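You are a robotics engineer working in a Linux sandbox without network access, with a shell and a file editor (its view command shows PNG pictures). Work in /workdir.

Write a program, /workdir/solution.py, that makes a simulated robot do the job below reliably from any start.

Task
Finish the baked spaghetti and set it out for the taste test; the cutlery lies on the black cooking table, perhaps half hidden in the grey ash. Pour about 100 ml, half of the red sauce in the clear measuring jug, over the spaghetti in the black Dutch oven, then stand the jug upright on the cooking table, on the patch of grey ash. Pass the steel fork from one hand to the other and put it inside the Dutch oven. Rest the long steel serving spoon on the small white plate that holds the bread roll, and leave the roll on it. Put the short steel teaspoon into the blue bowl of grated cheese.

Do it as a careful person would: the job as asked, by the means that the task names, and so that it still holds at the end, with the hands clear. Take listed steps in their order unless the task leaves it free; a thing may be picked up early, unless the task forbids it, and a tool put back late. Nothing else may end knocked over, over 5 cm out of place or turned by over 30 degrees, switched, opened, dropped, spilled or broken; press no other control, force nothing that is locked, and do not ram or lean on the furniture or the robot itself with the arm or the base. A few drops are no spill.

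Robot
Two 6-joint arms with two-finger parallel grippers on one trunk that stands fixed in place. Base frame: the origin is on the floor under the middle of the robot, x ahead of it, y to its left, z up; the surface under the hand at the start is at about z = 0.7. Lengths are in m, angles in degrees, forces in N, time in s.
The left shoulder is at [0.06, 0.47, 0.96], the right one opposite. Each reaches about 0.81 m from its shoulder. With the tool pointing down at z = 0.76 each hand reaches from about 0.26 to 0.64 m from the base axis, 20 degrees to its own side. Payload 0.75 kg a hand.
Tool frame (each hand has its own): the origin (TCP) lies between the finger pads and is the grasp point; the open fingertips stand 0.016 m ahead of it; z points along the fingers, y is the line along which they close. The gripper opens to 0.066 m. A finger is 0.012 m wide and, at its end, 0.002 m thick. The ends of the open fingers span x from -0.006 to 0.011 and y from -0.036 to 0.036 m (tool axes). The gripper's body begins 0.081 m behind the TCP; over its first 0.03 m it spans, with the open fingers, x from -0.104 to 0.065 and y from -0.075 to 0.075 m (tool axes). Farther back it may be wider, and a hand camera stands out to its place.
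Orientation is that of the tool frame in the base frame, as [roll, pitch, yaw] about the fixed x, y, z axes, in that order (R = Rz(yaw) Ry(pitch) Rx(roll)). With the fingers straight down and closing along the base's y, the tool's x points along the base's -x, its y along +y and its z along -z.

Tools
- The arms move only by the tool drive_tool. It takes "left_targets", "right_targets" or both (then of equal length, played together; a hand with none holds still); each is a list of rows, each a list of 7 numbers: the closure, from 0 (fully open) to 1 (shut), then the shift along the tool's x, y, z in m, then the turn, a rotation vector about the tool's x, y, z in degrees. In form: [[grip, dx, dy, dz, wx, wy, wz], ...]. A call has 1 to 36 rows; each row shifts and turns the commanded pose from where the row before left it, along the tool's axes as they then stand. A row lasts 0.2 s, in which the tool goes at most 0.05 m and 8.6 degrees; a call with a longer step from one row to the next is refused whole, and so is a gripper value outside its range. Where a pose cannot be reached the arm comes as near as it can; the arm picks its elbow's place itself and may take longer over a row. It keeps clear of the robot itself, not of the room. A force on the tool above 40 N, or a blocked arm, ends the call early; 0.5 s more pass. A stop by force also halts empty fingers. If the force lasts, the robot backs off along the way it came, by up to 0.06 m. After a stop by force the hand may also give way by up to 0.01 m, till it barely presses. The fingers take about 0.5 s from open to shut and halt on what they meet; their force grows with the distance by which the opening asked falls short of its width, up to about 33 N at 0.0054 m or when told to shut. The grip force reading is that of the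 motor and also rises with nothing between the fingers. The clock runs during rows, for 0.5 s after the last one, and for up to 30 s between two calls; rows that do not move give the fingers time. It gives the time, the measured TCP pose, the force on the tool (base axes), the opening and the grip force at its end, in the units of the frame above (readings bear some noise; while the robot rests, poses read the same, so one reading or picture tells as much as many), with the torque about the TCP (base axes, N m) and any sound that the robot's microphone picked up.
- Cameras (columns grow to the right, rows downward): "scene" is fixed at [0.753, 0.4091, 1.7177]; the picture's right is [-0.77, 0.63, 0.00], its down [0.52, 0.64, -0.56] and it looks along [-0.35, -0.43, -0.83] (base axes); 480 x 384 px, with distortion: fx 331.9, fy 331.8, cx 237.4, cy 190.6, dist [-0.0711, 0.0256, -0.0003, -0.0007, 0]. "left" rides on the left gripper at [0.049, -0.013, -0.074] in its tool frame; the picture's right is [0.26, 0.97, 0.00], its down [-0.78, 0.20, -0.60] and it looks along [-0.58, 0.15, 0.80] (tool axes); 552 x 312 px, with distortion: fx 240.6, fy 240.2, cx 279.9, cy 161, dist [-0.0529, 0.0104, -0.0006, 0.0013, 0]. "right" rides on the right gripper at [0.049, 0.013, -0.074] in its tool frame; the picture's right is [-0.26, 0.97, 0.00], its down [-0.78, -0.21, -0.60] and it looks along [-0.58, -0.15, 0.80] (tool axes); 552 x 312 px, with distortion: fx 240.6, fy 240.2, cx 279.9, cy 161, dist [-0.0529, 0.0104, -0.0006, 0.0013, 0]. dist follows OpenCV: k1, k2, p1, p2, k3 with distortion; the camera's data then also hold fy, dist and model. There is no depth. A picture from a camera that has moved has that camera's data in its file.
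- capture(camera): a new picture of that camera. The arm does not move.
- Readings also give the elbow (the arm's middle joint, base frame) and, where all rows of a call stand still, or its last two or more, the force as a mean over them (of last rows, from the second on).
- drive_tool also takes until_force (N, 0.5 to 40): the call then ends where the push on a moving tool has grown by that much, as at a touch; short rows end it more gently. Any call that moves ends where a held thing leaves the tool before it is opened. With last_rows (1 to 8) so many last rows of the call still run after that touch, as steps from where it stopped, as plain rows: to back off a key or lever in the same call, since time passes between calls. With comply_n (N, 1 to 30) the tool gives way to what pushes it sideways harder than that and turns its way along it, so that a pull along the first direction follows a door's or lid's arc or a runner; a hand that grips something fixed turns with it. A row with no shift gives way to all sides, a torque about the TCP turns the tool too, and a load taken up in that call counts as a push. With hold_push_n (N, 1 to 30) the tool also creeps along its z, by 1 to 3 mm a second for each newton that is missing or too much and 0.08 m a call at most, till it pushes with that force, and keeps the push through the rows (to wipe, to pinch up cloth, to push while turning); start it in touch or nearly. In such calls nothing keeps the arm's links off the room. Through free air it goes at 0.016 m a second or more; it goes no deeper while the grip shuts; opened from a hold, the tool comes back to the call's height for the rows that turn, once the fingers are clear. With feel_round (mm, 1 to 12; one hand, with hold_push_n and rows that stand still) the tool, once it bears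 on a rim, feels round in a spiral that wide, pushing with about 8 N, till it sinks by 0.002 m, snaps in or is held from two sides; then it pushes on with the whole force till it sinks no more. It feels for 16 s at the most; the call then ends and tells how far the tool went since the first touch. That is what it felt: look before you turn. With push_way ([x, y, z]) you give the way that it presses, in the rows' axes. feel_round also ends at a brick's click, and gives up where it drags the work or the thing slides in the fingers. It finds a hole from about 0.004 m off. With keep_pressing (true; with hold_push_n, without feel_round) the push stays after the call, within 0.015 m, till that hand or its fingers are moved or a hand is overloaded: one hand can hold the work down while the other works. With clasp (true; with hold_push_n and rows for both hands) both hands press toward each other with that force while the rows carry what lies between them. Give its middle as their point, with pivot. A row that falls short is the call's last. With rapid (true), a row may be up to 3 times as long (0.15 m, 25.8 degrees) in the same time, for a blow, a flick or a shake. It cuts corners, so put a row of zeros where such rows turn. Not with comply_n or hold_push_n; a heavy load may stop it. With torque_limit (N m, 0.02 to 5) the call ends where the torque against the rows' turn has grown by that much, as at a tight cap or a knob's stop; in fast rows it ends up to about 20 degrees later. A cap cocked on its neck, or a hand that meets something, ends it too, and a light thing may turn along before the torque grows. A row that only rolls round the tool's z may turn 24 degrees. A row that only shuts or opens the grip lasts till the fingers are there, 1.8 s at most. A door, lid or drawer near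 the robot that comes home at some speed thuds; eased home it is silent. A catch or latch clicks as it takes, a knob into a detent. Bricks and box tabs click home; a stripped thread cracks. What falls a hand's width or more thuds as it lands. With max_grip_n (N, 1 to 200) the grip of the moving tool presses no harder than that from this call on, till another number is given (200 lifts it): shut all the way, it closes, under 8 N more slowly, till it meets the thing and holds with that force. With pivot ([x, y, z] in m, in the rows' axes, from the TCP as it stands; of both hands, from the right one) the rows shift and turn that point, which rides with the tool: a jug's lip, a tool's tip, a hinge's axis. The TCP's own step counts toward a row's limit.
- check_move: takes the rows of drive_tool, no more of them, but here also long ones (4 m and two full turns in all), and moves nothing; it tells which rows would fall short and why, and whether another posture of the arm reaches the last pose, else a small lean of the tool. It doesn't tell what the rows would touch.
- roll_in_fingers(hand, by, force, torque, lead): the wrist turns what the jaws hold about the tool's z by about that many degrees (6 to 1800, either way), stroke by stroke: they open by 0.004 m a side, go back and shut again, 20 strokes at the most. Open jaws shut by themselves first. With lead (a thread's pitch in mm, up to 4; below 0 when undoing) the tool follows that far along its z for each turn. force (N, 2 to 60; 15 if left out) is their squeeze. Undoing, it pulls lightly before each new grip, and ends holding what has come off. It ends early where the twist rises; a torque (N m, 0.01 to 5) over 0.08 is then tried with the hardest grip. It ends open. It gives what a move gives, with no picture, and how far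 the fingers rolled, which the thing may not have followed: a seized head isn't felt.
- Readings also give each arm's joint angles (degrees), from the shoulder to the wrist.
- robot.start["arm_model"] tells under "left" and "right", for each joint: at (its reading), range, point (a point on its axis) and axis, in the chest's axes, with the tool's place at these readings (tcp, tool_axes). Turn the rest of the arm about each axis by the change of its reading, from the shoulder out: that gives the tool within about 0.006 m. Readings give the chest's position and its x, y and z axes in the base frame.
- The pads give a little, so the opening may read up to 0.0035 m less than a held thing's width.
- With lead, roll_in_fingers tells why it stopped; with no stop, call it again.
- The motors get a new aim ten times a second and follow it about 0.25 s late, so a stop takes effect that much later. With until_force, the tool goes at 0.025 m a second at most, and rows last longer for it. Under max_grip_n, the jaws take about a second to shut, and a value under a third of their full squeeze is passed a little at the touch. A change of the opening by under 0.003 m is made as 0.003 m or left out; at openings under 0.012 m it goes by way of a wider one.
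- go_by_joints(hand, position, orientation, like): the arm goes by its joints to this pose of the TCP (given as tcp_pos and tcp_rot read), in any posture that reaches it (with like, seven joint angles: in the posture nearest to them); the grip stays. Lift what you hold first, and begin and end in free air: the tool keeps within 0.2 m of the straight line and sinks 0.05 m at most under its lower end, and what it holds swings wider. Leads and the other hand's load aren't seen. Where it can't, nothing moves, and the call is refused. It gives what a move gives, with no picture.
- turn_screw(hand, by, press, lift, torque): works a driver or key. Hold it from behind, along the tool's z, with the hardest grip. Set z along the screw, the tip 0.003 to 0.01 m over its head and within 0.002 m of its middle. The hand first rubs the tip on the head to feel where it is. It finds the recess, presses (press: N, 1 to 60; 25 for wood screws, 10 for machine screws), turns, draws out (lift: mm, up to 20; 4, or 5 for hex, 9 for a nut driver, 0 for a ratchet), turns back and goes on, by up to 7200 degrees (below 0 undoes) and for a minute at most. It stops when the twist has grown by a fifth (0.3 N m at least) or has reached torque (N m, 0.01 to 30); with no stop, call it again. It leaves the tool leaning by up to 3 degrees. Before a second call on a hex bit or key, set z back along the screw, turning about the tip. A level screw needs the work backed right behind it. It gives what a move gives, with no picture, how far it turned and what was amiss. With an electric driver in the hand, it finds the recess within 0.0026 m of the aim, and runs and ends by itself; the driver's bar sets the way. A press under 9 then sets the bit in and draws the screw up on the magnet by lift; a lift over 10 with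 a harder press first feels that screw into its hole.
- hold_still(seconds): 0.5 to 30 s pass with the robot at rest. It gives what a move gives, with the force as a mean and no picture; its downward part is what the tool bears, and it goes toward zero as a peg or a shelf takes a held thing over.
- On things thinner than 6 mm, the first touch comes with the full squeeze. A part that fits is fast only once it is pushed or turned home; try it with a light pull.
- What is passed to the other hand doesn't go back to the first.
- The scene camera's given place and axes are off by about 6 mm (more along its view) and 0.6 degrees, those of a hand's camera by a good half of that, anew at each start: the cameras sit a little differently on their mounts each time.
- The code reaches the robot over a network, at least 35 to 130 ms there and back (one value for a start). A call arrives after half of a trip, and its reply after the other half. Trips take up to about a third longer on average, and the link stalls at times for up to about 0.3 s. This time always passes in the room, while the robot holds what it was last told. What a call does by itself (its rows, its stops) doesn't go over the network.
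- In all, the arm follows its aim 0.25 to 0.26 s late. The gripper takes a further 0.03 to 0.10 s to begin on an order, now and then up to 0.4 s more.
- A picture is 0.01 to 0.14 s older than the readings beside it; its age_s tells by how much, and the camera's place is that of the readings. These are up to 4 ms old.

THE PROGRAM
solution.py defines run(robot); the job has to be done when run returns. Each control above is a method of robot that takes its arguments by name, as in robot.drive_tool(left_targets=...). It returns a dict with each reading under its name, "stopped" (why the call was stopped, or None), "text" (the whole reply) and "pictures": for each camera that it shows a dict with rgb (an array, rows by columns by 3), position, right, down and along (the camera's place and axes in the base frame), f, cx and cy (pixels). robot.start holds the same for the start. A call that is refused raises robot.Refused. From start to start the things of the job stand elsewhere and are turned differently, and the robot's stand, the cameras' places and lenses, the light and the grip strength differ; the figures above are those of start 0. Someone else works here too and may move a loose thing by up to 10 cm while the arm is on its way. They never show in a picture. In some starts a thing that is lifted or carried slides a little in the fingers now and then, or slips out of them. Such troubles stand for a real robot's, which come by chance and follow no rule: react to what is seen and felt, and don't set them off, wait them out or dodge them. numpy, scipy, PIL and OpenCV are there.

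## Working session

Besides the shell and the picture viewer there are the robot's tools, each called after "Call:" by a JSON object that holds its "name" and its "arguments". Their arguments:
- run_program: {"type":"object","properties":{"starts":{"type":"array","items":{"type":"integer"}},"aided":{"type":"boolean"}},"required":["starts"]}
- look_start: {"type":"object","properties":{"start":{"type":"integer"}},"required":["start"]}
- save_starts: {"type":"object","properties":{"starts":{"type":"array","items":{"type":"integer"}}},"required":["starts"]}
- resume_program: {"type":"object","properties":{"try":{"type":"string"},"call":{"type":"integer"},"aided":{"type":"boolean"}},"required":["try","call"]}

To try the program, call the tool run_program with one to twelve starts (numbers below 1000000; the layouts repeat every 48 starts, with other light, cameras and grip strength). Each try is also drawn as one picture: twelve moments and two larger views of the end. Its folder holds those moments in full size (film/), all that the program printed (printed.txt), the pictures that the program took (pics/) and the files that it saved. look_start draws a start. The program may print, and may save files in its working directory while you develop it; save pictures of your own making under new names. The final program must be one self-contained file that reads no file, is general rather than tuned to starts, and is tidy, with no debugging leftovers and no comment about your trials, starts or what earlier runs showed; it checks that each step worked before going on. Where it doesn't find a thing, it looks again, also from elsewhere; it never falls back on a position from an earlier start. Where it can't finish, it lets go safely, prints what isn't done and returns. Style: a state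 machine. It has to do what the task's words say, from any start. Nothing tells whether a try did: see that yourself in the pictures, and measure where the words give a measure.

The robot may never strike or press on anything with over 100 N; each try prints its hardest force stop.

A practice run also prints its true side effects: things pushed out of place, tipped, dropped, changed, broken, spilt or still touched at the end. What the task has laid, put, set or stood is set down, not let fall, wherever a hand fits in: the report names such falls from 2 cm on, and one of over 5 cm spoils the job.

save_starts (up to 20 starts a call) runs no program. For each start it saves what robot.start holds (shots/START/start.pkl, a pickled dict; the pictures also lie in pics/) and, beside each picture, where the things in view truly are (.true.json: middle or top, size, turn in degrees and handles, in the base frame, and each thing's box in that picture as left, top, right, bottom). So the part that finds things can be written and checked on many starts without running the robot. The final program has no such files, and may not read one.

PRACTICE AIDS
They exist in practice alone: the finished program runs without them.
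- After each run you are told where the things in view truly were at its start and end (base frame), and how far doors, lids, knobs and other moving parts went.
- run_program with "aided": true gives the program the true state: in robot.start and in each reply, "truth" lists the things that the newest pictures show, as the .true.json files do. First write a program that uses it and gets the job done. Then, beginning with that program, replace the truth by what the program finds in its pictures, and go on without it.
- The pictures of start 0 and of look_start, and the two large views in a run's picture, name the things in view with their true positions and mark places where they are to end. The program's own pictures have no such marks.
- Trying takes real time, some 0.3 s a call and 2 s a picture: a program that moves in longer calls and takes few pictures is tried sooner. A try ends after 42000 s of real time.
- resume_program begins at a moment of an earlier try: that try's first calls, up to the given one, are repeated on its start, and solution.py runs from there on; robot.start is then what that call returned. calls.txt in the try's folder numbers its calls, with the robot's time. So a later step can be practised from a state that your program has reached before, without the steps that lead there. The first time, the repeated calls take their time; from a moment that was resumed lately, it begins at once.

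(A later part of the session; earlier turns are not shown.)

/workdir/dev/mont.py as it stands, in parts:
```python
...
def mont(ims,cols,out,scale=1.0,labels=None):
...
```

View /workdir/dev/v.png

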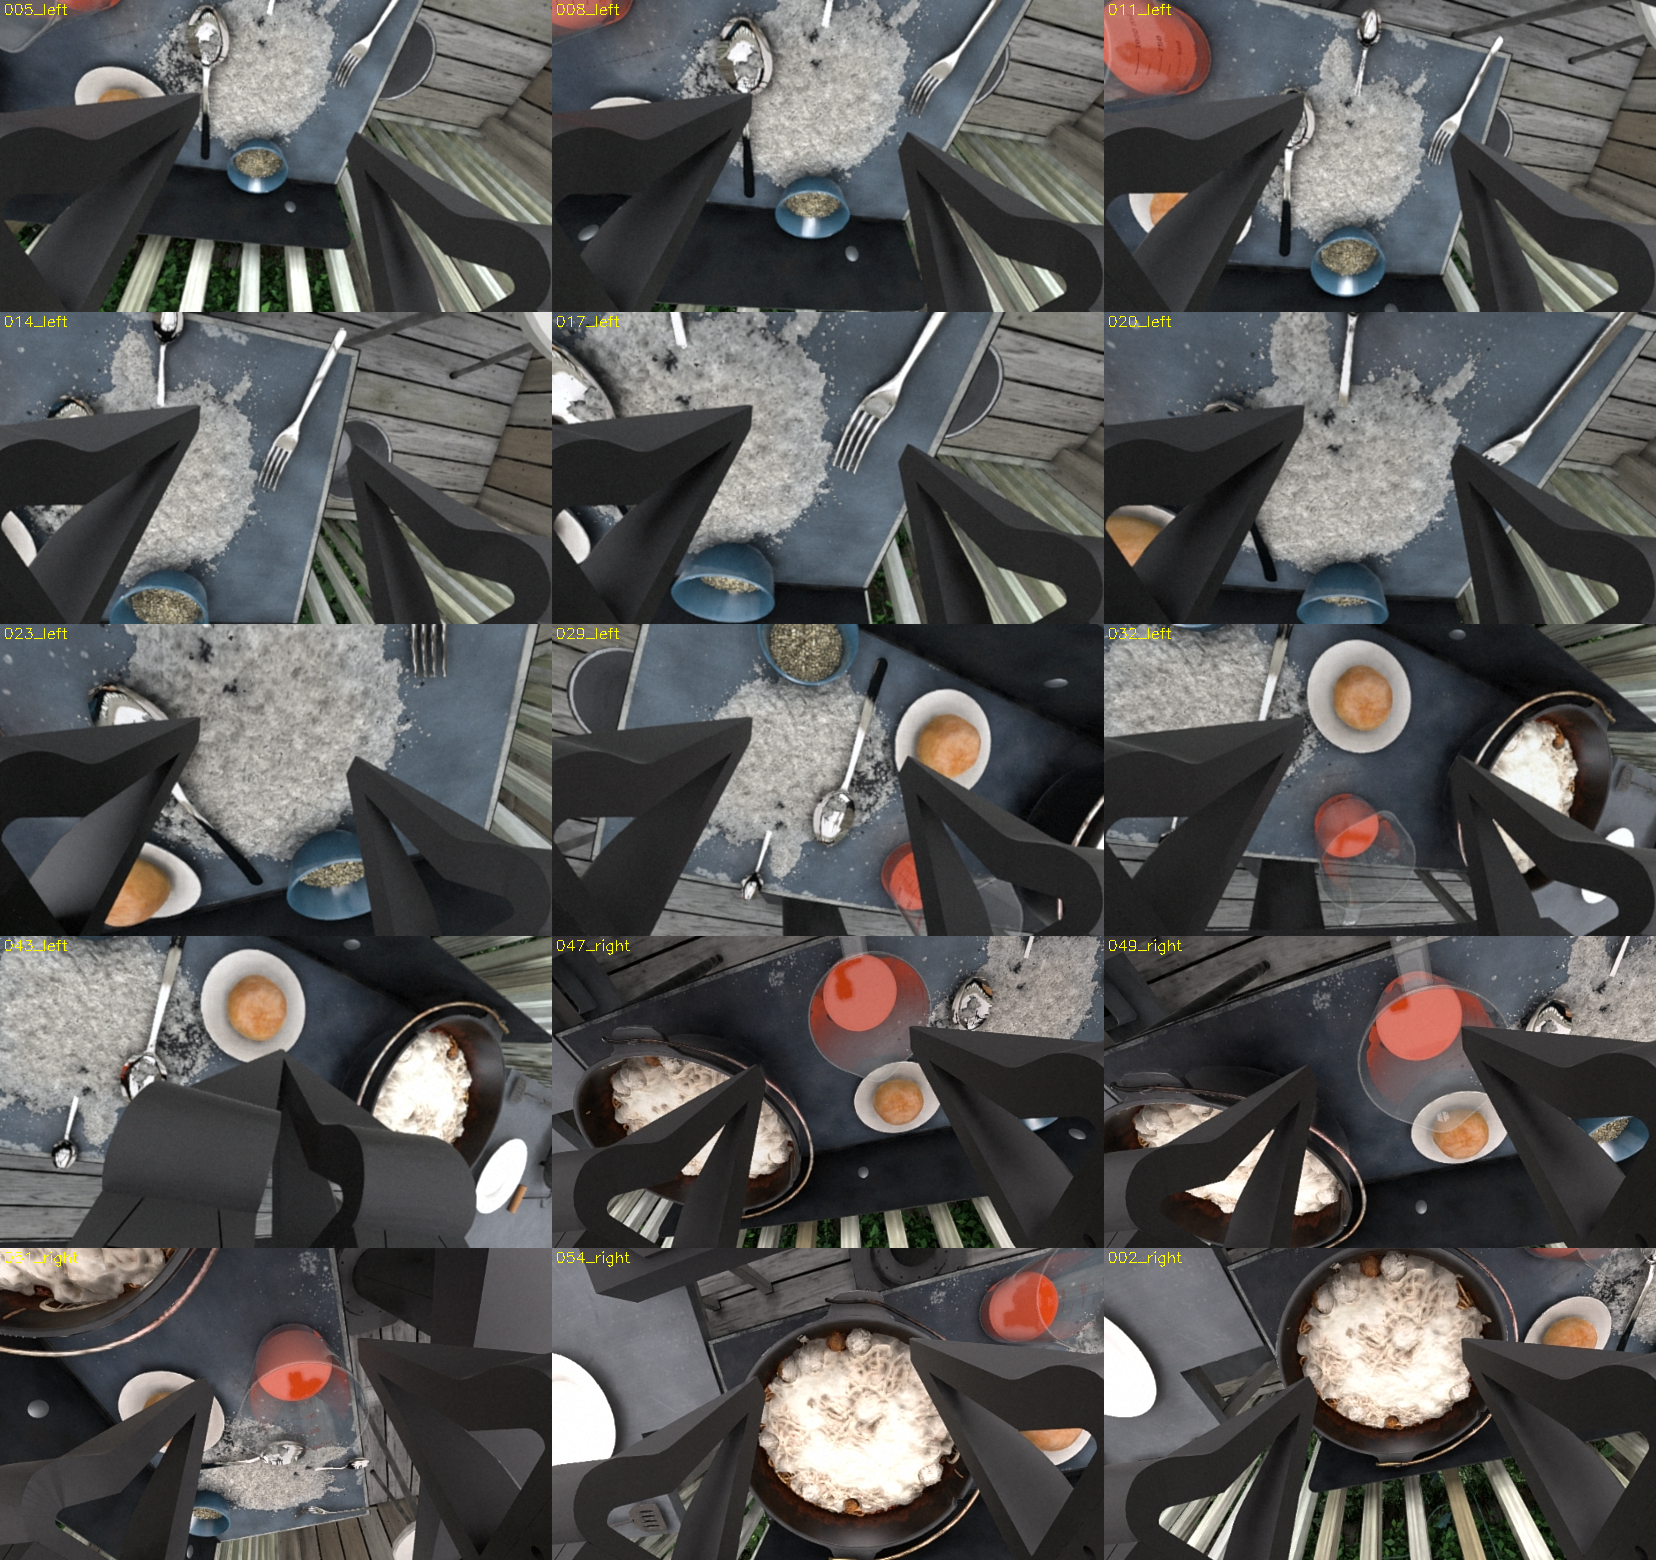

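```bash
cd /workdir; cat > dev/cam.py <<'E'
import numpy as np, cv2, pickle, json
from scipy.spatial.transform import Rotation as Rot
class Cam:
    def __init__(s,p):
        s.rgb=p['rgb']; s.C=np.array(p['position'],float)
        R=np.array([p['right'],p['down'],p['along']],float).T
        u,_,vt=np.linalg.svd(R); s.R=u@vt
        s.f=p['f'];s.fy=p['fy'];s.cx=p['cx'];s.cy=p['cy'];s.d=np.array(p['dist'],float)
        s.K=np.array([[s.f,0,s.cx],[0,s.fy,s.cy],[0,0,1]])
    def proj(s,P):
        q=(np.asarray(P,float)-s.C)@s.R
        z=np.maximum(q[...,2],1e-4);x=np.clip(q[...,0]/z,-3,3);y=np.clip(q[...,1]/z,-3,3)
        k1,k2,p1,p2,k3=s.d;r2=x*x+y*y;k=1+k1*r2+k2*r2*r2
        return np.stack([s.f*(x*k+2*p1*x*y+p2*(r2+2*x*x))+s.cx,s.fy*(y*k+p1*(r2+2*y*y)+2*p2*x*y)+s.cy],-1)
    def rayc(s,uv):
        n=cv2.undistortPoints(np.asarray(uv,float).reshape(-1,1,2),s.K,s.d).reshape(-1,2)
        return np.c_[n,np.ones(len(n))]
    def hit(s,uv,z=0.7):
        d=s.rayc(uv)@s.R.T
        return s.C+d*((z-s.C[2])/d[:,2])[:,None]
    def ortho(s,x0,x1,y0,y1,res,z=0.7,img=None):
        X,Y=np.meshgrid(np.arange(x0,x1,res),np.arange(y0,y1,res),indexing='ij')
        uv=s.proj(np.stack([X,Y,np.full_like(X,z)],-1)).astype(np.float32)
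        return cv2.remap(s.rgb if img is None else img,uv[...,0],uv[...,1],cv2.INTER_CUBIC)
E
cat > dev/t1.py <<'E'
import sys; sys.path.insert(0,'/workdir/dev')
from cam import *; from mont import mont
L=pickle.load(open('runs/004_start1/log.pkl','rb'))
print(L[1]['truth'][0], L[1]['taken'], list(L[1]['pictures']))
ims=[]
for r in L[1:]:
    c=list(r['pictures'])[0]
    if c=='scene' and len(ims)>2: continue
    cam=Cam(r['pictures'][c]); o=cam.ortho(0.2,0.7,-0.1,0.5,0.0015)[...,::-1].copy()
    for t in r['truth']:
        if t['name'] in('fork','teaspoon','serving spoon'):
            p=np.array(t['centre']);a=np.radians(t['yaw']);d=np.array([np.cos(a),np.sin(a),0])*t['size'][0]/2
            for q in (p-d,p+d): cv2.circle(o,(int((q[1]+0.1)/0.0015),int((q[0]-0.2)/0.0015)),3,(0,0,255),-1)
    ims.append(o)
mont(ims[:12],4,'dev/v.png')
E
python3 dev/t1.py
```

```text
{'name': 'measuring jug', 'centre': [0.315, -0.03, 0.772], 'size': [0.173, 0.12, 0.145], 'yaw': 180.0, 'tilt': 0, 'foot_top_z': [0.7, 0.845], 'handles': [[0.235, -0.03, 0.78]]}  ['left']
```

View /workdir/dev/v.png

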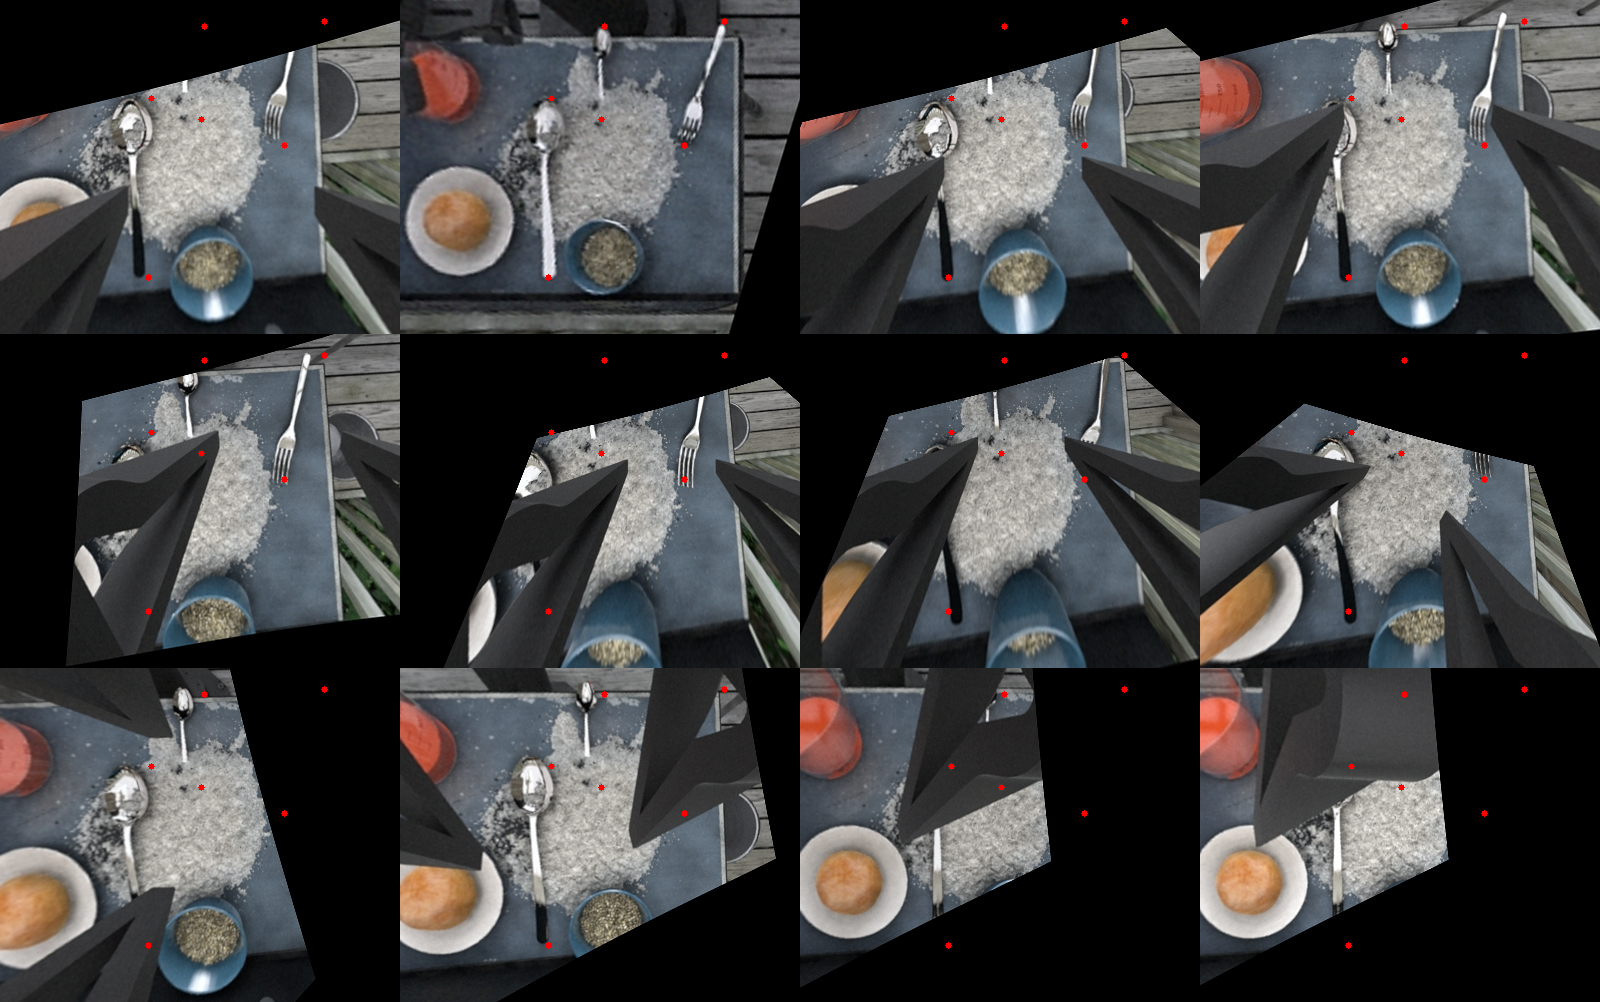

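```bash
cd /workdir; cat > dev/t2.py <<'E'
import sys; sys.path.insert(0,'/workdir/dev')
from cam import *; from mont import mont
from scipy.optimize import least_squares
from scipy.sparse import lil_matrix
np.set_printoptions(precision=1,suppress=True,linewidth=200)
L=pickle.load(open('runs/004_start1/log.pkl','rb'))
cams=[];names=[]
for r in L[1:]:
    c=list(r['pictures'])[0]
    if c=='scene' and 'scene' in names: continue
    cams.append(Cam(r['pictures'][c]));names.append(c)
sift=cv2.SIFT_create(contrastThreshold=0.01)
F=[]
res=0.001;x0,y0=0.2,-0.1
for c in cams:
    o=cv2.cvtColor(c.ortho(x0,0.7,y0,0.5,res),cv2.COLOR_RGB2GRAY)
    m=(cv2.erode((cv2.GaussianBlur(o,(0,0),2)>70).astype(np.uint8),np.ones((5,5))))*255
    k,d=sift.detectAndCompute(o,m)
    if d is None: F.append(None);continue
    P=np.array([[x0+q.pt[1]*res,y0+q.pt[0]*res,0.7] for q in k])
    F.append((P,c.proj(P),d))
M=[]
for i in range(len(cams)):
    row=[]
    for j in range(len(cams)):
        n=0
        if j>i and F[i] is not None and F[j] is not None:
            mm=[a for a,b in cv2.BFMatcher().knnMatch(F[i][2],F[j][2],k=2) if a.distance<0.8*b.distance]
            a=np.array([m.queryIdx for m in mm],int);b=np.array([m.trainIdx for m in mm],int)
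            ok=np.linalg.norm(F[i][0][a]-F[j][0][b],axis=1)<0.09;a=a[ok];b=b[ok]
            if len(a)>=10:
                H,inl=cv2.findHomography(F[i][0][a,:2],F[j][0][b,:2],cv2.RANSAC,0.003)
                inl=inl[:,0]>0
                if inl.sum()>=12:
                    n=inl.sum(); idx=np.random.permutation(np.where(inl)[0])[:120]
                    M.append((i,j,F[i][1][a[idx]],F[j][1][b[idx]]))
        row.append(n)
    print(names[i][0],' '.join(f'{n:4d}' for n in row))
rays=[(i,j,cams[i].rayc(a),cams[j].rayc(b)) for i,j,a,b in M]
def poses(x):
    return [(c.C+x[6*i:6*i+3],Rot.from_rotvec(x[6*i+3:6*i+6]).as_matrix()@c.R) for i,c in enumerate(cams)]
def tri(P,i,j,a,b):
    da=a@P[i][1].T;db=b@P[j][1].T
    la=(0.703-P[i][0][2])/da[:,2];lb=(0.703-P[j][0][2])/db[:,2]
    A=P[i][0]+da*la[:,None];B=P[j][0]+db*lb[:,None]
    e=(A-B)[:,:2];g=(da/da[:,2:]-db/db[:,2:])[:,:2]
    s=np.hypot(la/cams[i].f,lb/cams[j].f)*0.4
    dz=-(e*g).sum(1)/((g*g).sum(1)+(s/0.004)**2)
    return (e+g*dz[:,None])/s[:,None],dz,A+da/da[:,2:]*dz[:,None]
def fun(x):
    P=poses(x);r=[]
    for m in rays:
        e,dz,_=tri(P,*m); r+= [e.ravel(),dz/0.004]
    for i,n in enumerate(names):
        r.append(x[6*i:6*i+3]/(0.0005 if n=='scene' else 0.015));r.append(x[6*i+3:6*i+6]/(0.0005 if n=='scene' else 0.07))
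    return np.concatenate(r)
s=least_squares(fun,np.zeros(6*len(cams)),loss='soft_l1',x_scale=0.01,max_nfev=40)
P=poses(s.x);print(np.sqrt(np.mean(s.fun**2)))
for i,n in enumerate(names):
    if n=='scene':continue
    sg=1 if n=='left' else -1
    Rc=np.array([[0.26*sg,0.97,0],[-0.78,0.2*sg,-0.6],[-0.58,0.15*sg,0.8]]).T
    Rt=cams[i].R@Rc.T; t=-Rt@np.array([0.049,-0.013*sg,-0.074])
    dR=Rot.from_rotvec(s.x[6*i+3:6*i+6])
    print(n,(cams[i].C+t)*100,'dtcp',(s.x[6*i:6*i+3]+dR.apply(t)-t)*1000,'rot base',dR.as_rotvec(degrees=True),'tool',Rt.T@dR.as_rotvec(degrees=True))
X=np.vstack([tri(P,*m)[2] for m in rays])
im=np.zeros((500,600,3),np.uint8)
for p in X:
    col=cv2.applyColorMap(np.uint8([[np.clip((p[2]-0.695)/0.016*255,0,255)]]),cv2.COLORMAP_JET)[0,0]
    cv2.circle(im,(int((p[1]-y0)*1000),int((p[0]-x0)*1000)),2,col.tolist(),-1)
cv2.imwrite('dev/v.png',im)
E
time python3 dev/t2.py
```

```text
l    0   22  369  319  140   78   87   64  210  187   77   80  123  186   67   23   36    0
s    0    0   23   53   30    0   16    0   50   51   14    0    0   26    0    0   14    0
l    0    0    0  307  170   97  216  141  221  136   88   76   98  156   97   28   33    0
l    0    0    0    0  252   69  129  113  251  233  107  122  146  204   81   36   38    0
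l    0    0    0    0    0  146  143  114  247   97   40   42   50   65   42   17   20    0
l    0    0    0    0    0    0  116   82   83   13   14   13   16   17   19    0    0    0
l    0    0    0    0    0    0    0  135   87   40   26   33   42   49   60   31   15    0
l    0    0    0    0    0    0    0    0   84   63   57   65   67   64   26   12    0    0
l    0    0    0    0    0    0    0    0    0  349  125  128  134  226   49   19   16    0
l    0    0    0    0    0    0    0    0    0    0  198  201  230  378   25   15   35    0
l    0    0    0    0    0    0    0    0    0    0    0  343  338  357   17    0   23    0
l    0    0    0    0    0    0    0    0    0    0    0    0  665  575   21    0   16    0
l    0    0    0    0    0    0    0    0    0    0    0    0    0  772   36    0   17    0
l    0    0    0    0    0    0    0    0    0    0    0    0    0    0   62   29   46    0
r    0    0    0    0    0    0    0    0    0    0    0    0    0    0    0  129   16   13
r    0    0    0    0    0    0    0    0    0    0    0    0    0    0    0    0    0    0
r    0    0    0    0    0    0    0    0    0    0    0    0    0    0    0    0    0   13
r    0    0    0    0    0    0    0    0    0    0    0    0    0    0    0    0    0    0
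0.7365597664953413
left [ 34.9  20.  101. ] dtcp [15.4  9.6 -4. ] rot base [ 3.2  0.5 -3. ] tool [-3.2  0.5  3. ]
left [35.2 19.8 90.9] dtcp [11.9  7.2 -3.1] rot base [ 3.2  0.5 -4. ] tool [-3.2  0.6  4. ]
left [34.7 20.1 95.3] dtcp [12.6  9.1 -4.7] rot base [ 2.7  0.8 -3.7] tool [-3.8  0.8  2.6]
left [34.8 29.9 89.4] dtcp [ 9.2  6.6 -4. ] rot base [ 2.6  1.5 -4.3] tool [-4.   1.4  3.1]
left [35.4 29.8 80.7] dtcp [ 7.   3.  -2.8] rot base [ 3.1  1.4 -5. ] tool [-3.1  1.4  4.9]
left [32.1 22.2 80.4] dtcp [ 9.4  4.9 -2.3] rot base [ 3.1  0.9 -4.9] tool [-3.1  0.9  4.9]
left [39.7 22.  80.5] dtcp [ 7.8  4.5 -3.6] rot base [ 3.1  0.8 -4.6] tool [-2.2  2.3  4.6]
left [39.7 24.8 93.7] dtcp [13.1  5.9 -5.4] rot base [ 3.3  0.7 -3.6] tool [0.7 3.4 3.6]
left [45.1 20.1 94.1] dtcp [11.9  0.8 -5.6] rot base [ 3.7 -0.2 -3.2] tool [1.8 0.3 4.6]
left [ 45.1   5.3 100.1] dtcp [12.6  1.8 -6.3] rot base [ 3.9 -1.  -2.4] tool [2.4 0.6 4. ]
left [ 45.    5.1 100.2] dtcp [12.2  2.5 -6.3] rot base [ 3.8 -1.1 -2.4] tool [2.3 0.6 4. ]
left [ 45.    5.1 100.2] dtcp [13.2  1.7 -6.9] rot base [ 4.  -0.9 -2.3] tool [2.5 0.5 4. ]
left [ 45.    5.1 100.2] dtcp [12.8  1.5 -6.9] rot base [ 4.  -1.  -2.4] tool [2.5 0.6 4. ]
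right [ 29.8  -5.  100.2] dtcp [ 9.1 -3.2 -0.5] rot base [-0.8  2.9 -1. ] tool [0.8 2.9 1.1]
right [28.1 -4.9 93.5] dtcp [16.8 -7.9 -5.7] rot base [ 0.5  4.7 -1.4] tool [-0.5  4.7  1.4]
right [ 32.8 -11.6  94.1] dtcp [9.6 0.7 0.9] rot base [-1.1  3.  -1.5] tool [-3.1  1.1  1.5]
right [ 35.  -29.9 103.9] dtcp [ 5.4 25.8 15. ] rot base [-2.3  2.3 -0.9] tool [1.8 2.3 1.7]
real	0m50.966s
user	1m4.300s
sys	0m0.650s
```

View /workdir/dev/v.png

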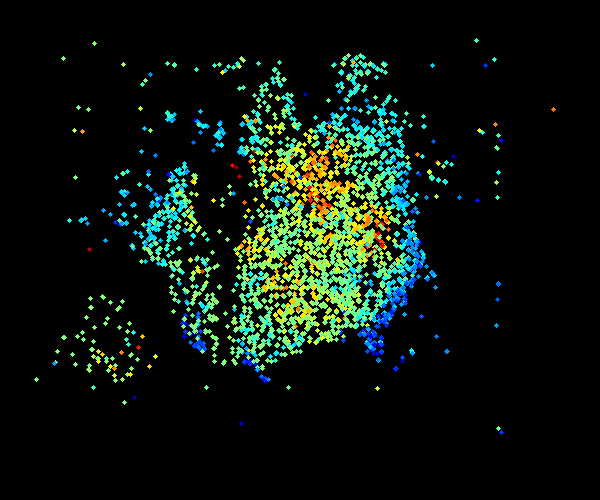

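```bash
cd /workdir; cat >> dev/cam.py <<'E'
def load_start(s):
    d=pickle.load(open(f'/workdir/shots/{s}/start.pkl','rb'));T={}
    for c in ['left','right','scene']:
        for t in json.load(open(f'/workdir/shots/{s}/pics/000_{c}.true.json'))['things']: T[t['name']]=t
    return d,T
def draw(im,cam,P,col,k=1,closed=False):
    P=np.asarray(P,float)
    if closed:P=np.vstack([P,P[:1]])
    Q=np.vstack([np.linspace(a,b,12) for a,b in zip(P[:-1],P[1:])])
    Q=Q[((Q-cam.C)@cam.R)[:,2]>0.02]
    if len(Q)>1: cv2.polylines(im,[np.round(((cam.proj(Q)+0.5)*k-0.5)*16).astype(np.int32)],False,col,1,cv2.LINE_AA,4)
E
cat > dev/t3.py <<'E'
import sys; sys.path.insert(0,'/workdir/dev')
from cam import *; from mont import mont
ims=[]
for s in [16,4,40,32,17,11]:
    d,T=load_start(s);c=Cam(d['pictures']['scene']);o=np.array(T['cooking table coal spot']['top'])*[1,1,0]
    im=cv2.resize((255*(c.rgb[...,::-1]/255.)**0.6).astype(np.uint8),None,fx=1.4,fy=1.4,interpolation=cv2.INTER_CUBIC)
    D=lambda P,col,cl=True: draw(im,c,P,col,1.4,cl)
    D(o+[[-.2,-.78,.7],[-.2,.23,.7],[.2,.23,.7],[.2,-.78,.7]],(0,255,0))
    D(o+[[.2,-.78,.7],[.2,.23,.7],[.2,.23,.83],[.2,-.78,.83]],(0,255,255))
    D([[.18,-.6,.833],[.18,.6,.833],[-.25,.6,.833],[-.25,-.6,.833]],(0,0,255))
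    D(o+[[.27,-1,1.1],[.27,.8,1.1],[.41,.8,1.1],[.41,-1,1.1]],(255,0,255))
    ims.append(im)
mont(ims,3,'dev/v.png')
E
python3 dev/t3.py
```

```text
(no output)
```

View /workdir/dev/v.png

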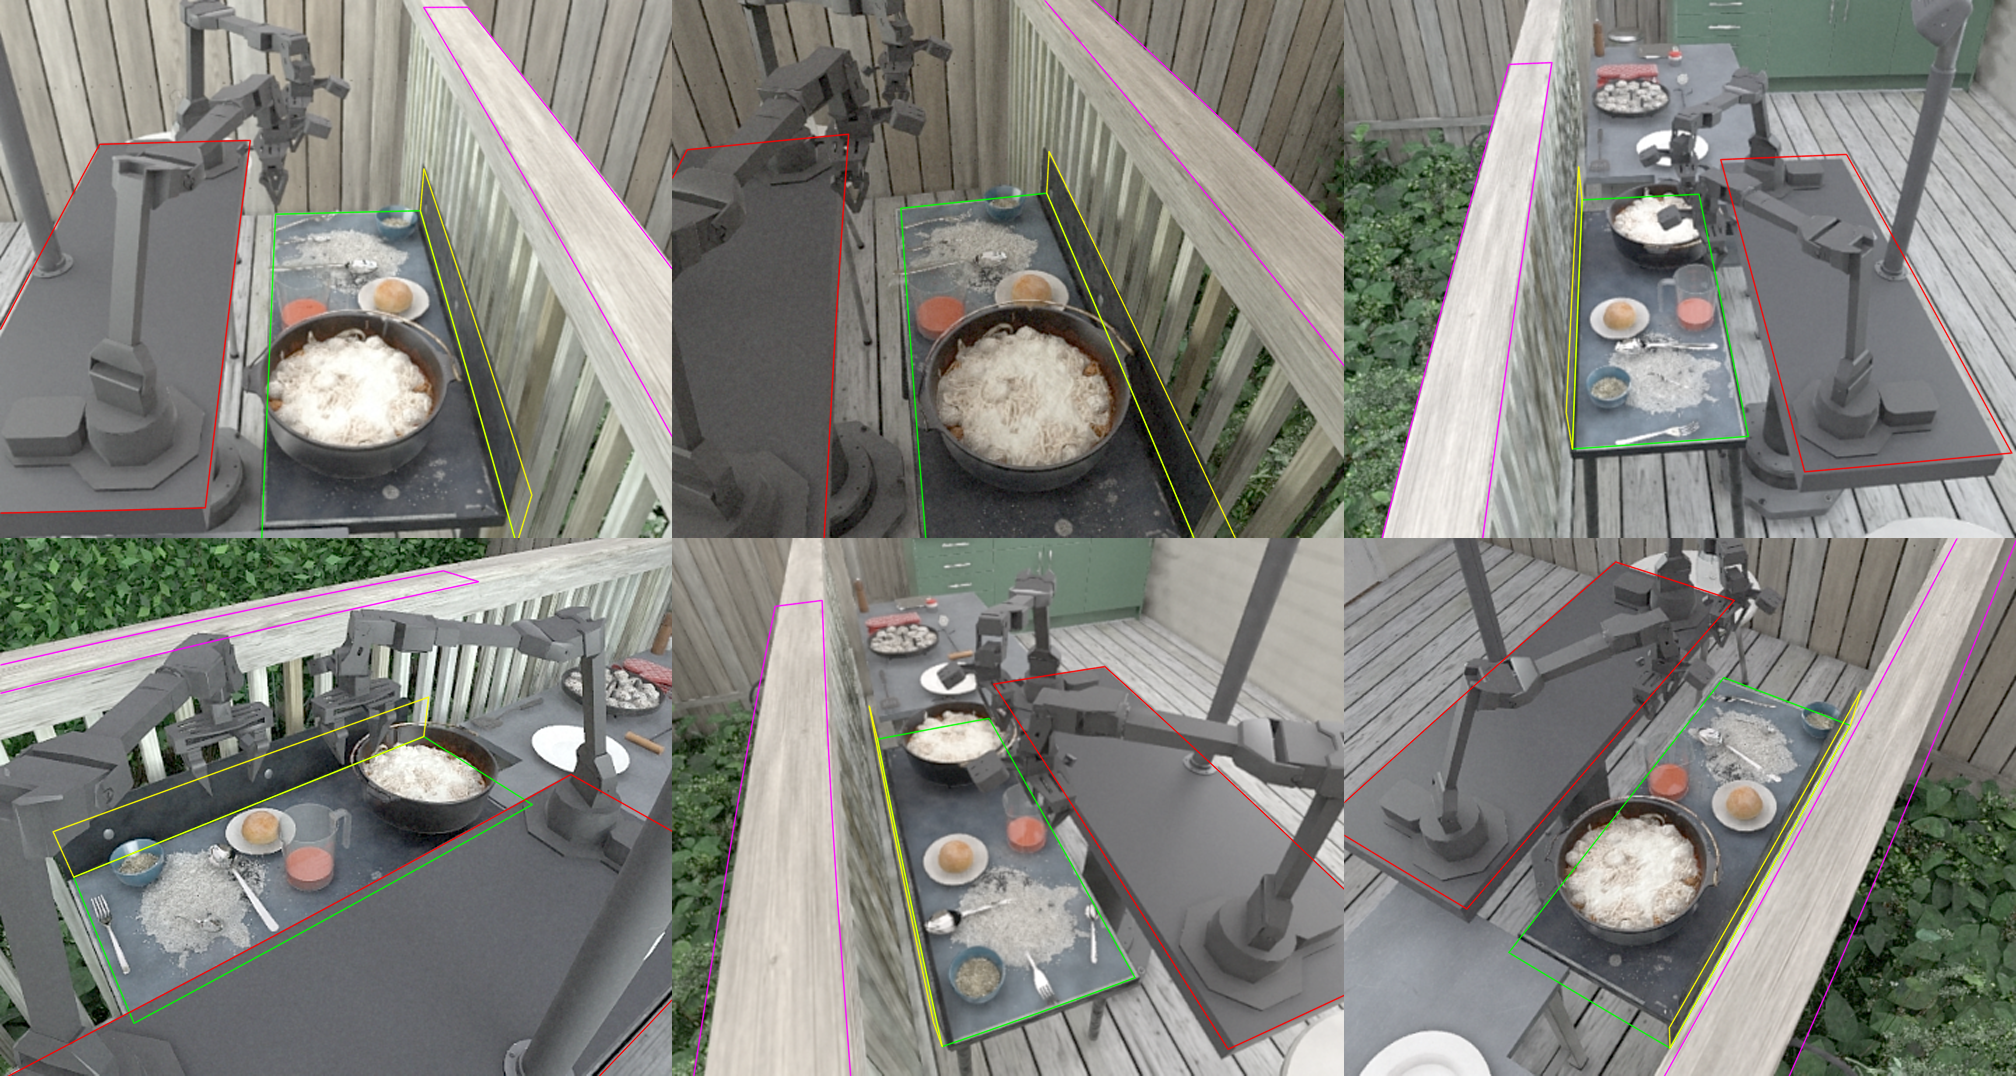

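```bash
cd /workdir; mkdir -p src; cat > src/a_geometry.py <<'E'
# ------------------------------------------------------------------ geometry

UP = np.array([0.0, 0.0, 1.0])
TABLE_Z = 0.70


def unit(v):
    v = np.asarray(v, float)
    return v / np.maximum(np.linalg.norm(v, axis=-1, keepdims=True), 1e-12)


def wrap(degrees):
    return (np.asarray(degrees) + 180.0) % 360.0 - 180.0


def heading(degrees):
    """Level unit vectors with the given bearings."""
    a = np.radians(degrees)
    return np.stack([np.cos(a), np.sin(a), np.zeros_like(a)], -1)


def bearing(v):
    v = np.asarray(v)
    return np.degrees(np.arctan2(v[..., 1], v[..., 0]))


def shift(x, y=None, z=None):
    """Translations as 4 x 4 poses, from vectors or from their three parts."""
    p = np.asarray(x, float) if y is None else np.stack(np.broadcast_arrays(x, y, z), -1)
    T = np.tile(np.eye(4), p.shape[:-1] + (1, 1))
    T[..., :3, 3] = p
    return T


def turn(axis, degrees):
    """Rotations about the x, y or z axis as 4 x 4 poses."""
    a = np.radians(np.asarray(degrees, float))
    i, j = {"x": (1, 2), "y": (2, 0), "z": (0, 1)}[axis]
    T = np.tile(np.eye(4), a.shape + (1, 1))
    T[..., i, i] = T[..., j, j] = np.cos(a)
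    T[..., j, i] = np.sin(a)
    T[..., i, j] = -np.sin(a)
    return T


def make_pose(R, p):
    T = shift(p)
    T[..., :3, :3] = R
    return T


def inverse(T):
    R = np.swapaxes(T[..., :3, :3], -1, -2)
    return make_pose(R, -(R @ T[..., :3, 3:])[..., 0])


def carry(T, points):
    """Points (n x 3) taken through one pose or many."""
    return np.asarray(points) @ np.swapaxes(T[..., :3, :3], -1, -2) + T[..., None, :3, 3]


def nudged(T, change):
    """A pose shifted by change[:3] and turned about its origin by change[3:] (radians), in base axes."""
    return make_pose(Rotation.from_rotvec(change[3:]).as_matrix() @ T[:3, :3], T[:3, 3] + change[:3])


def difference(A, B):
    """The change for which nudged(A, change) is B."""
    return np.r_[B[:3, 3] - A[:3, 3], Rotation.from_matrix(B[:3, :3] @ A[:3, :3].T).as_rotvec()]


def line(A, B, step=0.01, degrees=3.0):
    """Poses along the straight way from A (left out) to B."""
    change = difference(A, B)
    count = max(np.linalg.norm(change[:3]) / step, np.degrees(np.linalg.norm(change[3:])) / degrees, 1)
    count = int(np.ceil(count))
    return np.array([nudged(A, change * (k + 1) / count) for k in range(count)])


E
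cat > src/head.py <<'E'
import cv2
import numpy as np
from scipy import ndimage, optimize
from scipy.spatial import cKDTree
from scipy.spatial.transform import Rotation


E
cat > dev/exp_core.py <<'E'
import pickle,time
class Rec:
    def __init__(s,robot):
        s.r=robot;s.start=robot.start;s.Refused=robot.Refused;s.log=[('start',{},s.cl(robot.start))]
    def cl(s,r): return {k:(v if k!='pictures' else {c:dict(p) for c,p in v.items()}) for k,v in r.items()}
    def __getattr__(s,n):
        def f(**k):
            r=getattr(s.r,n)(**k); s.log.append((n,k,s.cl(r))); return r
        return f
    def save(s): pickle.dump(s.log,open('log.pkl','wb'))
UPPER,FORE,HAND,SET=np.hypot(.06,.3),.3,.1997,np.degrees(np.arctan2(.06,.3))
LO=np.array([-175,-104,2,-175,10,-175.]);HI=np.array([175,70,178,175,126,175.])
class XArm:
    def __init__(s,robot,name):
        s.robot=robot;s.name=name;s.side=1 if name=='right' else -1
        s.S=np.array([.06,-.47*s.side,.96]);s.upd(robot.start);s.cmd=s.read.copy();s.g=0.0
        p=robot.start['pictures'][name]
        u,_,vt=np.linalg.svd(np.array([p['right'],p['down'],p['along']]).T)
        s.mount=inverse(s.read)@make_pose(u@vt,p['position'])
    def upd(s,r):
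        s.read=make_pose(Rotation.from_euler('xyz',r[s.name+'_tcp_rot'],degrees=True).as_matrix(),r[s.name+'_tcp_pos'])
        s.q=np.delete(r[s.name+'_joint angles'],2)*[s.side,1,1,s.side,1,s.side]; s.last=r
    def fk(s,q):
        q=np.moveaxis(np.asarray(q),-1,0)
        return shift(s.S)@turn('z',q[0])@turn('y',q[1])@shift([.06,0,.3])@turn('y',q[2])@shift([0,0,FORE])@turn('z',q[3])@turn('y',q[4])@turn('z',q[5])@shift([0,0,HAND])
    def ik(s,T):
        W=T[...,:3,3]-HAND*T[...,:3,2]-s.S
        a=bearing(W);d=np.linalg.norm(W,axis=-1)
        with np.errstate(invalid='ignore'):
            bend=np.degrees(np.arccos((d*d-UPPER**2-FORE**2)/(2*UPPER*FORE)))
            q1=np.degrees(np.arccos(W[...,2]/d)-np.arccos((d*d+UPPER**2-FORE**2)/(2*UPPER*d)))-SET
        q2=bend+SET
        M=inverse(turn('z',a)@turn('y',q1+q2))@T
        return np.stack([a,q1,q2,bearing(M[...,:3,2]),np.degrees(np.arccos(np.clip(M[...,2,2],-1,1))),np.degrees(np.arctan2(M[...,2,1],-M[...,2,0]))],-1)
    def ok(s,T):
        q=s.ik(T); return np.all((q>LO+3)&(q<HI-3),-1)&(q[...,2]>28)
    def follow(s,Ts,**kw):
        rows=[];A=s.cmd
        for B in Ts:
            D=inverse(A)@B;rows.append([float(x) for x in (s.g,*D[:3,3],*Rotation.from_matrix(D[:3,:3]).as_rotvec(degrees=True))]);A=B
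        for i in range(0,len(rows),36):
            r=s.robot.drive_tool(**{s.name+'_targets':rows[i:i+36]},**kw);s.upd(r)
            if r['stopped']: print('STOP',r['text']); s.cmd=s.read.copy(); return r
        s.cmd=A; s.robot.log[-1][2]['cmd']=(s.name,A.copy()); return r
    def jpath(s,T,q0=None):
        q0=s.ik(s.cmd) if q0 is None else q0;q1=s.ik(T)
        for n in range(1,200):
            Ts=s.fk(q0+(q1-q0)*np.linspace(0,1,n+1)[:,None]);D=inverse(Ts[:-1])@Ts[1:]
            if np.linalg.norm(D[:,:3,3],axis=1).max()<0.035 and Rotation.from_matrix(D[:,:3,:3]).magnitude().max()<np.radians(8):return Ts[1:]
    def line(s,T,step=0.02,deg=5,**kw): return s.follow(line(s.cmd,T,step,deg),**kw)
    def grip(s,g,**kw):
        s.g=g; return s.follow([s.cmd],**kw)
def box(x,y,z,d=0.02):
    return np.stack(np.meshgrid(*[np.linspace(a,b,max(2,int((b-a)/d)+2)) for a,b in (x,y,z)]),-1).reshape(-1,3)
BODY=np.vstack([box((-.006,.011),(-.04,.04),(-.02,.016)),box((-.015,.02),(-.07,.07),(-.08,-.03)),box((-.104,.065),(-.075,.075),(-.12,-.081)),box((-.04,.04),(-.05,.05),(-.25,-.12))])
def clear(T,W):
    P=carry(T,BODY)
    def cyl(c,r,top): return np.maximum(np.linalg.norm(P[...,:2]-c[:2],axis=-1)-r,P[...,2]-top)
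    d=[P[...,2]-.725,np.maximum(W['spot'][0]+.19-P[...,0],P[...,2]-1.12),np.maximum(P[...,0]-.18,P[...,2]-.835),cyl(W['jug'],.095,.85),cyl(W['oven'],.19,.86),cyl(W['bowl'],.055,.76),cyl(W['plate'],.05,.77)]
    return np.min(d,axis=(0,-1))
def truthworld(robot):
    T={t['name']:t for t in robot.start['truth']}
    g=lambda n:np.array(T[n].get('centre',T[n].get('top')))
    return T,dict(spot=g('cooking table coal spot'),jug=g('measuring jug'),oven=g('dutch oven'),bowl=g('parmesan bowl'),plate=g('bread plate'))
def goto(a,T,W,m=0.015):
    for h in (0,0.05,0.1,0.15,0.2):
        A=shift(0,0,h)@a.cmd;B=shift(0,0,h)@T
        if not(a.ok(A) and a.ok(B)):continue
        p=list(line(a.cmd,A,0.03)) if h else []
        p+=list(a.jpath(B,a.ik(A)))+(list(line(B,T,0.03)) if h else [])
        if clear(np.array(p),W).min()>m-0.005: a.follow(p);return True
    return False
def look(a,target,eye,W,px=(0,-0.3),m=0.02,pref=None):
    d=unit(np.array(target)-eye);r=unit([px[0],px[1],1])
    R0=Rotation.align_vectors([d],[r])[0]
    Ts=np.array([make_pose((Rotation.from_rotvec(d*np.radians(k))*R0).as_matrix(),eye)@inverse(a.mount) for k in range(0,360,10)])
    good=a.ok(Ts)&(clear(Ts,W)>m)
    if not good.any():return False
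    Ts=Ts[good];cost=np.abs(a.ik(Ts)-a.ik(a.cmd)).max(1) if pref is None else pref(Ts)
    for i in np.argsort(cost)[:6]:
        if goto(a,Ts[i],W,m):
            a.robot.capture(camera=a.name);return True
    return False
def down(yaw,lean=0,az=0): return turn('z',az)@turn('y',-lean)@turn('z',yaw-az)@turn('y',180)
E
cat > dev/exp1.py <<'E'
def run(robot):
    robot=Rec(robot);L=XArm(robot,'left');R=XArm(robot,'right');T,W=truthworld(robot)
    print(L.ik(L.read),L.q,R.ik(R.read),R.q)
    try:
        parkR=shift(.3,-.45,1.1)@down(0);parkL=shift(.3,.45,1.1)@down(0)
        goto(R,parkR,W);goto(L,parkL,W);robot.capture(camera='scene')
        jug=W['jug'];sp=W['spot']
        def orbit(a,c,rad,els,azs,px=(0,-.3)):
            for el in els:
                for az in azs:
                    eye=c+rad*(heading(az)*np.cos(np.radians(el))+UP*np.sin(np.radians(el)))
                    print(a.name,el,az,look(a,c,eye,W,px),end='; ')
                azs=azs[::-1]
        orbit(L,sp,.33,[85,55],[0,90,180,270],(0,-.15))
        orbit(L,jug,.26,[25,50,75],[30,70,110,150,190])
        for n in ('serving spoon','teaspoon','fork'):
            orbit(L,np.array(T[n]['centre']),.17,[80,45],[0,90,180,270])
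        orbit(L,W['bowl'],.18,[80,45],[120,180,240])
        goto(L,parkL,W)
        orbit(R,jug,.26,[30,55,80],[-10,-50,-90,-130,-170])
        orbit(R,W['plate'],.2,[70,35],[-90,-130,-170])
        orbit(R,W['oven'],.33,[80,55],[90,180,270],(0,-.1))
        goto(R,parkR,W)
        for yaw in (0,-90,-170):
            goto(L,shift(.36,.15,1.0)@down(yaw),W)
            for e in ([.36,-.12,1.08],[.3,-.1,1.2]):
                print(look(R,[.36,.15,1.07],np.array(e),W,(0,-.1)))
    finally: robot.save()
E
cat src/head.py src/a_geometry.py dev/exp_core.py dev/exp1.py > solution.py
```

```text
(no output)
```

Call:
{"name": "run_program", "arguments": {"starts": [32,44], "aided": true}}

```text
start 32: the program ran to its end; ended at 190 s after 153 calls; force stops 0; side effects: none; picture: runs/005_start32/film.png
truly, at the start (base frame, m): measuring jug middle [0.367, -0.041, 0.772], turned -91.0 degrees; dutch oven middle [0.401, -0.379, 0.777], turned -78.0 degrees; cooking table coal spot top [0.45, 0.18, 0.7], turned -90.0 degrees; fork middle [0.442, 0.374, 0.711], turned -2.0 degrees; serving spoon middle [0.41, 0.11, 0.711], turned 0.0 degrees; bread plate middle [0.53, 0.0, 0.71], turned -90.0 degrees; teaspoon middle [0.388, 0.237, 0.707], turned -143.0 degrees; parmesan bowl middle [0.567, 0.271, 0.728], turned 33.0 degrees; cheesy meatball middle [0.321, -0.282, 0.801]; cheesy meatball middle [0.294, -0.303, 0.792]; baked spaghetti serving middle [0.334, -0.286, 0.768]; baked spaghetti serving middle [0.382, -0.269, 0.769]; baked spaghetti serving middle [0.44, -0.275, 0.767]; baked spaghetti serving middle [0.301, -0.336, 0.765]; baked spaghetti serving middle [0.371, -0.346, 0.771]; bread roll middle [0.53, 0.0, 0.73]
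truly, at the end (base frame, m): measuring jug middle [0.367, -0.041, 0.772], turned -91.0 degrees; dutch oven middle [0.401, -0.379, 0.777], turned -78.0 degrees; cooking table coal spot top [0.45, 0.18, 0.7], turned -90.0 degrees; fork middle [0.442, 0.374, 0.711], turned -2.0 degrees; serving spoon middle [0.41, 0.11, 0.711], turned 0.0 degrees; bread plate middle [0.53, 0.0, 0.71], turned -90.0 degrees; teaspoon middle [0.388, 0.237, 0.707], turned -143.0 degrees; parmesan bowl middle [0.567, 0.271, 0.728], turned 33.0 degrees
truly, parts that move: wire bail turns from 0 (shut) to 90 (open) degrees: -0 at the start, -0 to -0 on the way, -0 at the end
[-5.12243270e+01  1.30079258e+01  7.57528110e+01 -7.54661692e-02
  9.19423301e+01 -5.11242404e+01] [-51.2  13.1  75.7  -0.1  92.  -51.1] [6.10243708e+01 2.06359085e+01 6.45678583e+01 1.92887065e-02
 9.53790098e+01 6.09247723e+01] [61.  20.7 64.4  0.1 95.5 60.9]
left 85 0 True; left 85 90 True; left 85 180 True; left 85 270 True; left 55 270 True; left 55 180 True; left 55 90 True; left 55 0 False; left 25 30 False; left 25 70 True; left 25 110 True; left 25 150 True; left 25 190 True; left 50 190 True; left 50 150 True; left 50 110 True; left 50 70 True; left 50 30 True; left 75 30 True; left 75 70 True; left 75 110 True; left 75 150 True; left 75 190 True; left 80 0 True; left 80 90 True; left 80 180 True; left 80 270 True; left 45 270 False; left 45 180 False; left 45 90 True; left 45 0 True; left 80 0 True; left 80 90 True; left 80 180 True; left 80 270 True; left 45 270 True; left 45 180 True; left 45 90 True; left 45 0 True; left 80 0 True; left 80 90 True; left 80 180 True; left 80 270 True; left 45 270 True; left 45 180 True; left 45 90 True; left 45 0 False; left 80 120 True; left 80 180 True; left 80 240 True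; left 45 240 True; left 45 180 True; left 45 120 True; right 30 -10 False; right 30 -50 False; right 30 -90 False; right 30 -130 True; right 30 -170 True; right 55 -170 True; right 55 -130 True; right 55 -90 True; right 55 -50 True; right 55 -10 True; right 80 -10 True; right 80 -50 True; right 80 -90 True; right 80 -130 True; right 80 -170 True; right 70 -90 False; right 70 -130 False; right 70 -170 False; right 35 -170 False; right 35 -130 False; right 35 -90 False; right 80 90 True; right 80 180 True; right 80 270 True; right 55 270 True; right 55 180 True; right 55 90 True; True
True
True
True
True
True

start 44: the program ran to its end; ended at 175 s after 142 calls; force stops 0; side effects: none; picture: runs/005_start44/film.png
truly, at the start (base frame, m): measuring jug middle [0.336, 0.019, 0.772], turned 3.0 degrees; dutch oven middle [0.47, -0.351, 0.777], turned 146.0 degrees; cooking table coal spot top [0.45, 0.18, 0.7], turned -90.0 degrees; fork middle [0.36, 0.33, 0.711], turned 0.0 degrees; serving spoon middle [0.401, 0.147, 0.711], turned 3.0 degrees; bread plate middle [0.53, 0.0, 0.71], turned -90.0 degrees; teaspoon middle [0.327, 0.286, 0.707], turned 179.0 degrees; parmesan bowl middle [0.59, 0.365, 0.728], turned -9.0 degrees; cheesy meatball middle [0.426, -0.242, 0.787]; plain meatball middle [0.37, -0.279, 0.787]; baked spaghetti serving middle [0.433, -0.252, 0.766]; baked spaghetti serving middle [0.368, -0.313, 0.765]; cheesy meatball middle [0.531, -0.238, 0.786]; bread roll middle [0.53, 0.0, 0.73]; baked spaghetti serving middle [0.474, -0.307, 0.77]; baked spaghetti serving middle [0.527, -0.26, 0.768]
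truly, at the end (base frame, m): measuring jug middle [0.336, 0.019, 0.772], turned 3.0 degrees; dutch oven middle [0.47, -0.351, 0.777], turned 146.0 degrees; cooking table coal spot top [0.45, 0.18, 0.7], turned -90.0 degrees; fork middle [0.36, 0.33, 0.711], turned 0.0 degrees; serving spoon middle [0.401, 0.147, 0.711], turned 3.0 degrees; bread plate middle [0.53, 0.0, 0.71], turned -90.0 degrees; teaspoon middle [0.327, 0.286, 0.707], turned 179.0 degrees; parmesan bowl middle [0.59, 0.365, 0.728], turned -9.0 degrees; cheesy meatball middle [0.426, -0.242, 0.787]
truly, parts that move: wire bail turns from 0 (shut) to 90 (open) degrees: -0 at the start, -0 to -0 on the way, -0 at the end
[-29.3237832    4.97759111  86.43103615  -0.11839376  89.21265105
 -29.22046726] [-29.3   5.1  86.3  -0.1  89.3 -29.2] [6.13103373e+01 2.21886704e+01 6.22149301e+01 1.49198278e-02
 9.64024838e+01 6.13094532e+01] [61.3 22.3 62.   0.  96.6 61.2]
left 85 0 True; left 85 90 True; left 85 180 True; left 85 270 True; left 55 270 True; left 55 180 True; left 55 90 True; left 55 0 False; left 25 30 False; left 25 70 True; left 25 110 True; left 25 150 False; left 25 190 False; left 50 190 True; left 50 150 True; left 50 110 True; left 50 70 True; left 50 30 True; left 75 30 True; left 75 70 True; left 75 110 True; left 75 150 True; left 75 190 True; left 80 0 True; left 80 90 True; left 80 180 True; left 80 270 True; left 45 270 False; left 45 180 False; left 45 90 True; left 45 0 True; left 80 0 True; left 80 90 True; left 80 180 True; left 80 270 True; left 45 270 False; left 45 180 False; left 45 90 True; left 45 0 True; left 80 0 True; left 80 90 True; left 80 180 True; left 80 270 True; left 45 270 True; left 45 180 True; left 45 90 True; left 45 0 True; left 80 120 True; left 80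 180 True; left 80 240 False; left 45 240 False; left 45 180 True; left 45 120 False; right 30 -10 False; right 30 -50 True; right 30 -90 True; right 30 -130 True; right 30 -170 True; right 55 -170 True; right 55 -130 True; right 55 -90 True; right 55 -50 True; right 55 -10 False; right 80 -10 True; right 80 -50 True; right 80 -90 True; right 80 -130 True; right 80 -170 True; right 70 -90 False; right 70 -130 False; right 70 -170 False; right 35 -170 False; right 35 -130 False; right 35 -90 False; right 80 90 True; right 80 180 True; right 80 270 True; right 55 270 True; right 55 180 True; right 55 90 True; True
True
True
True
True
True
```

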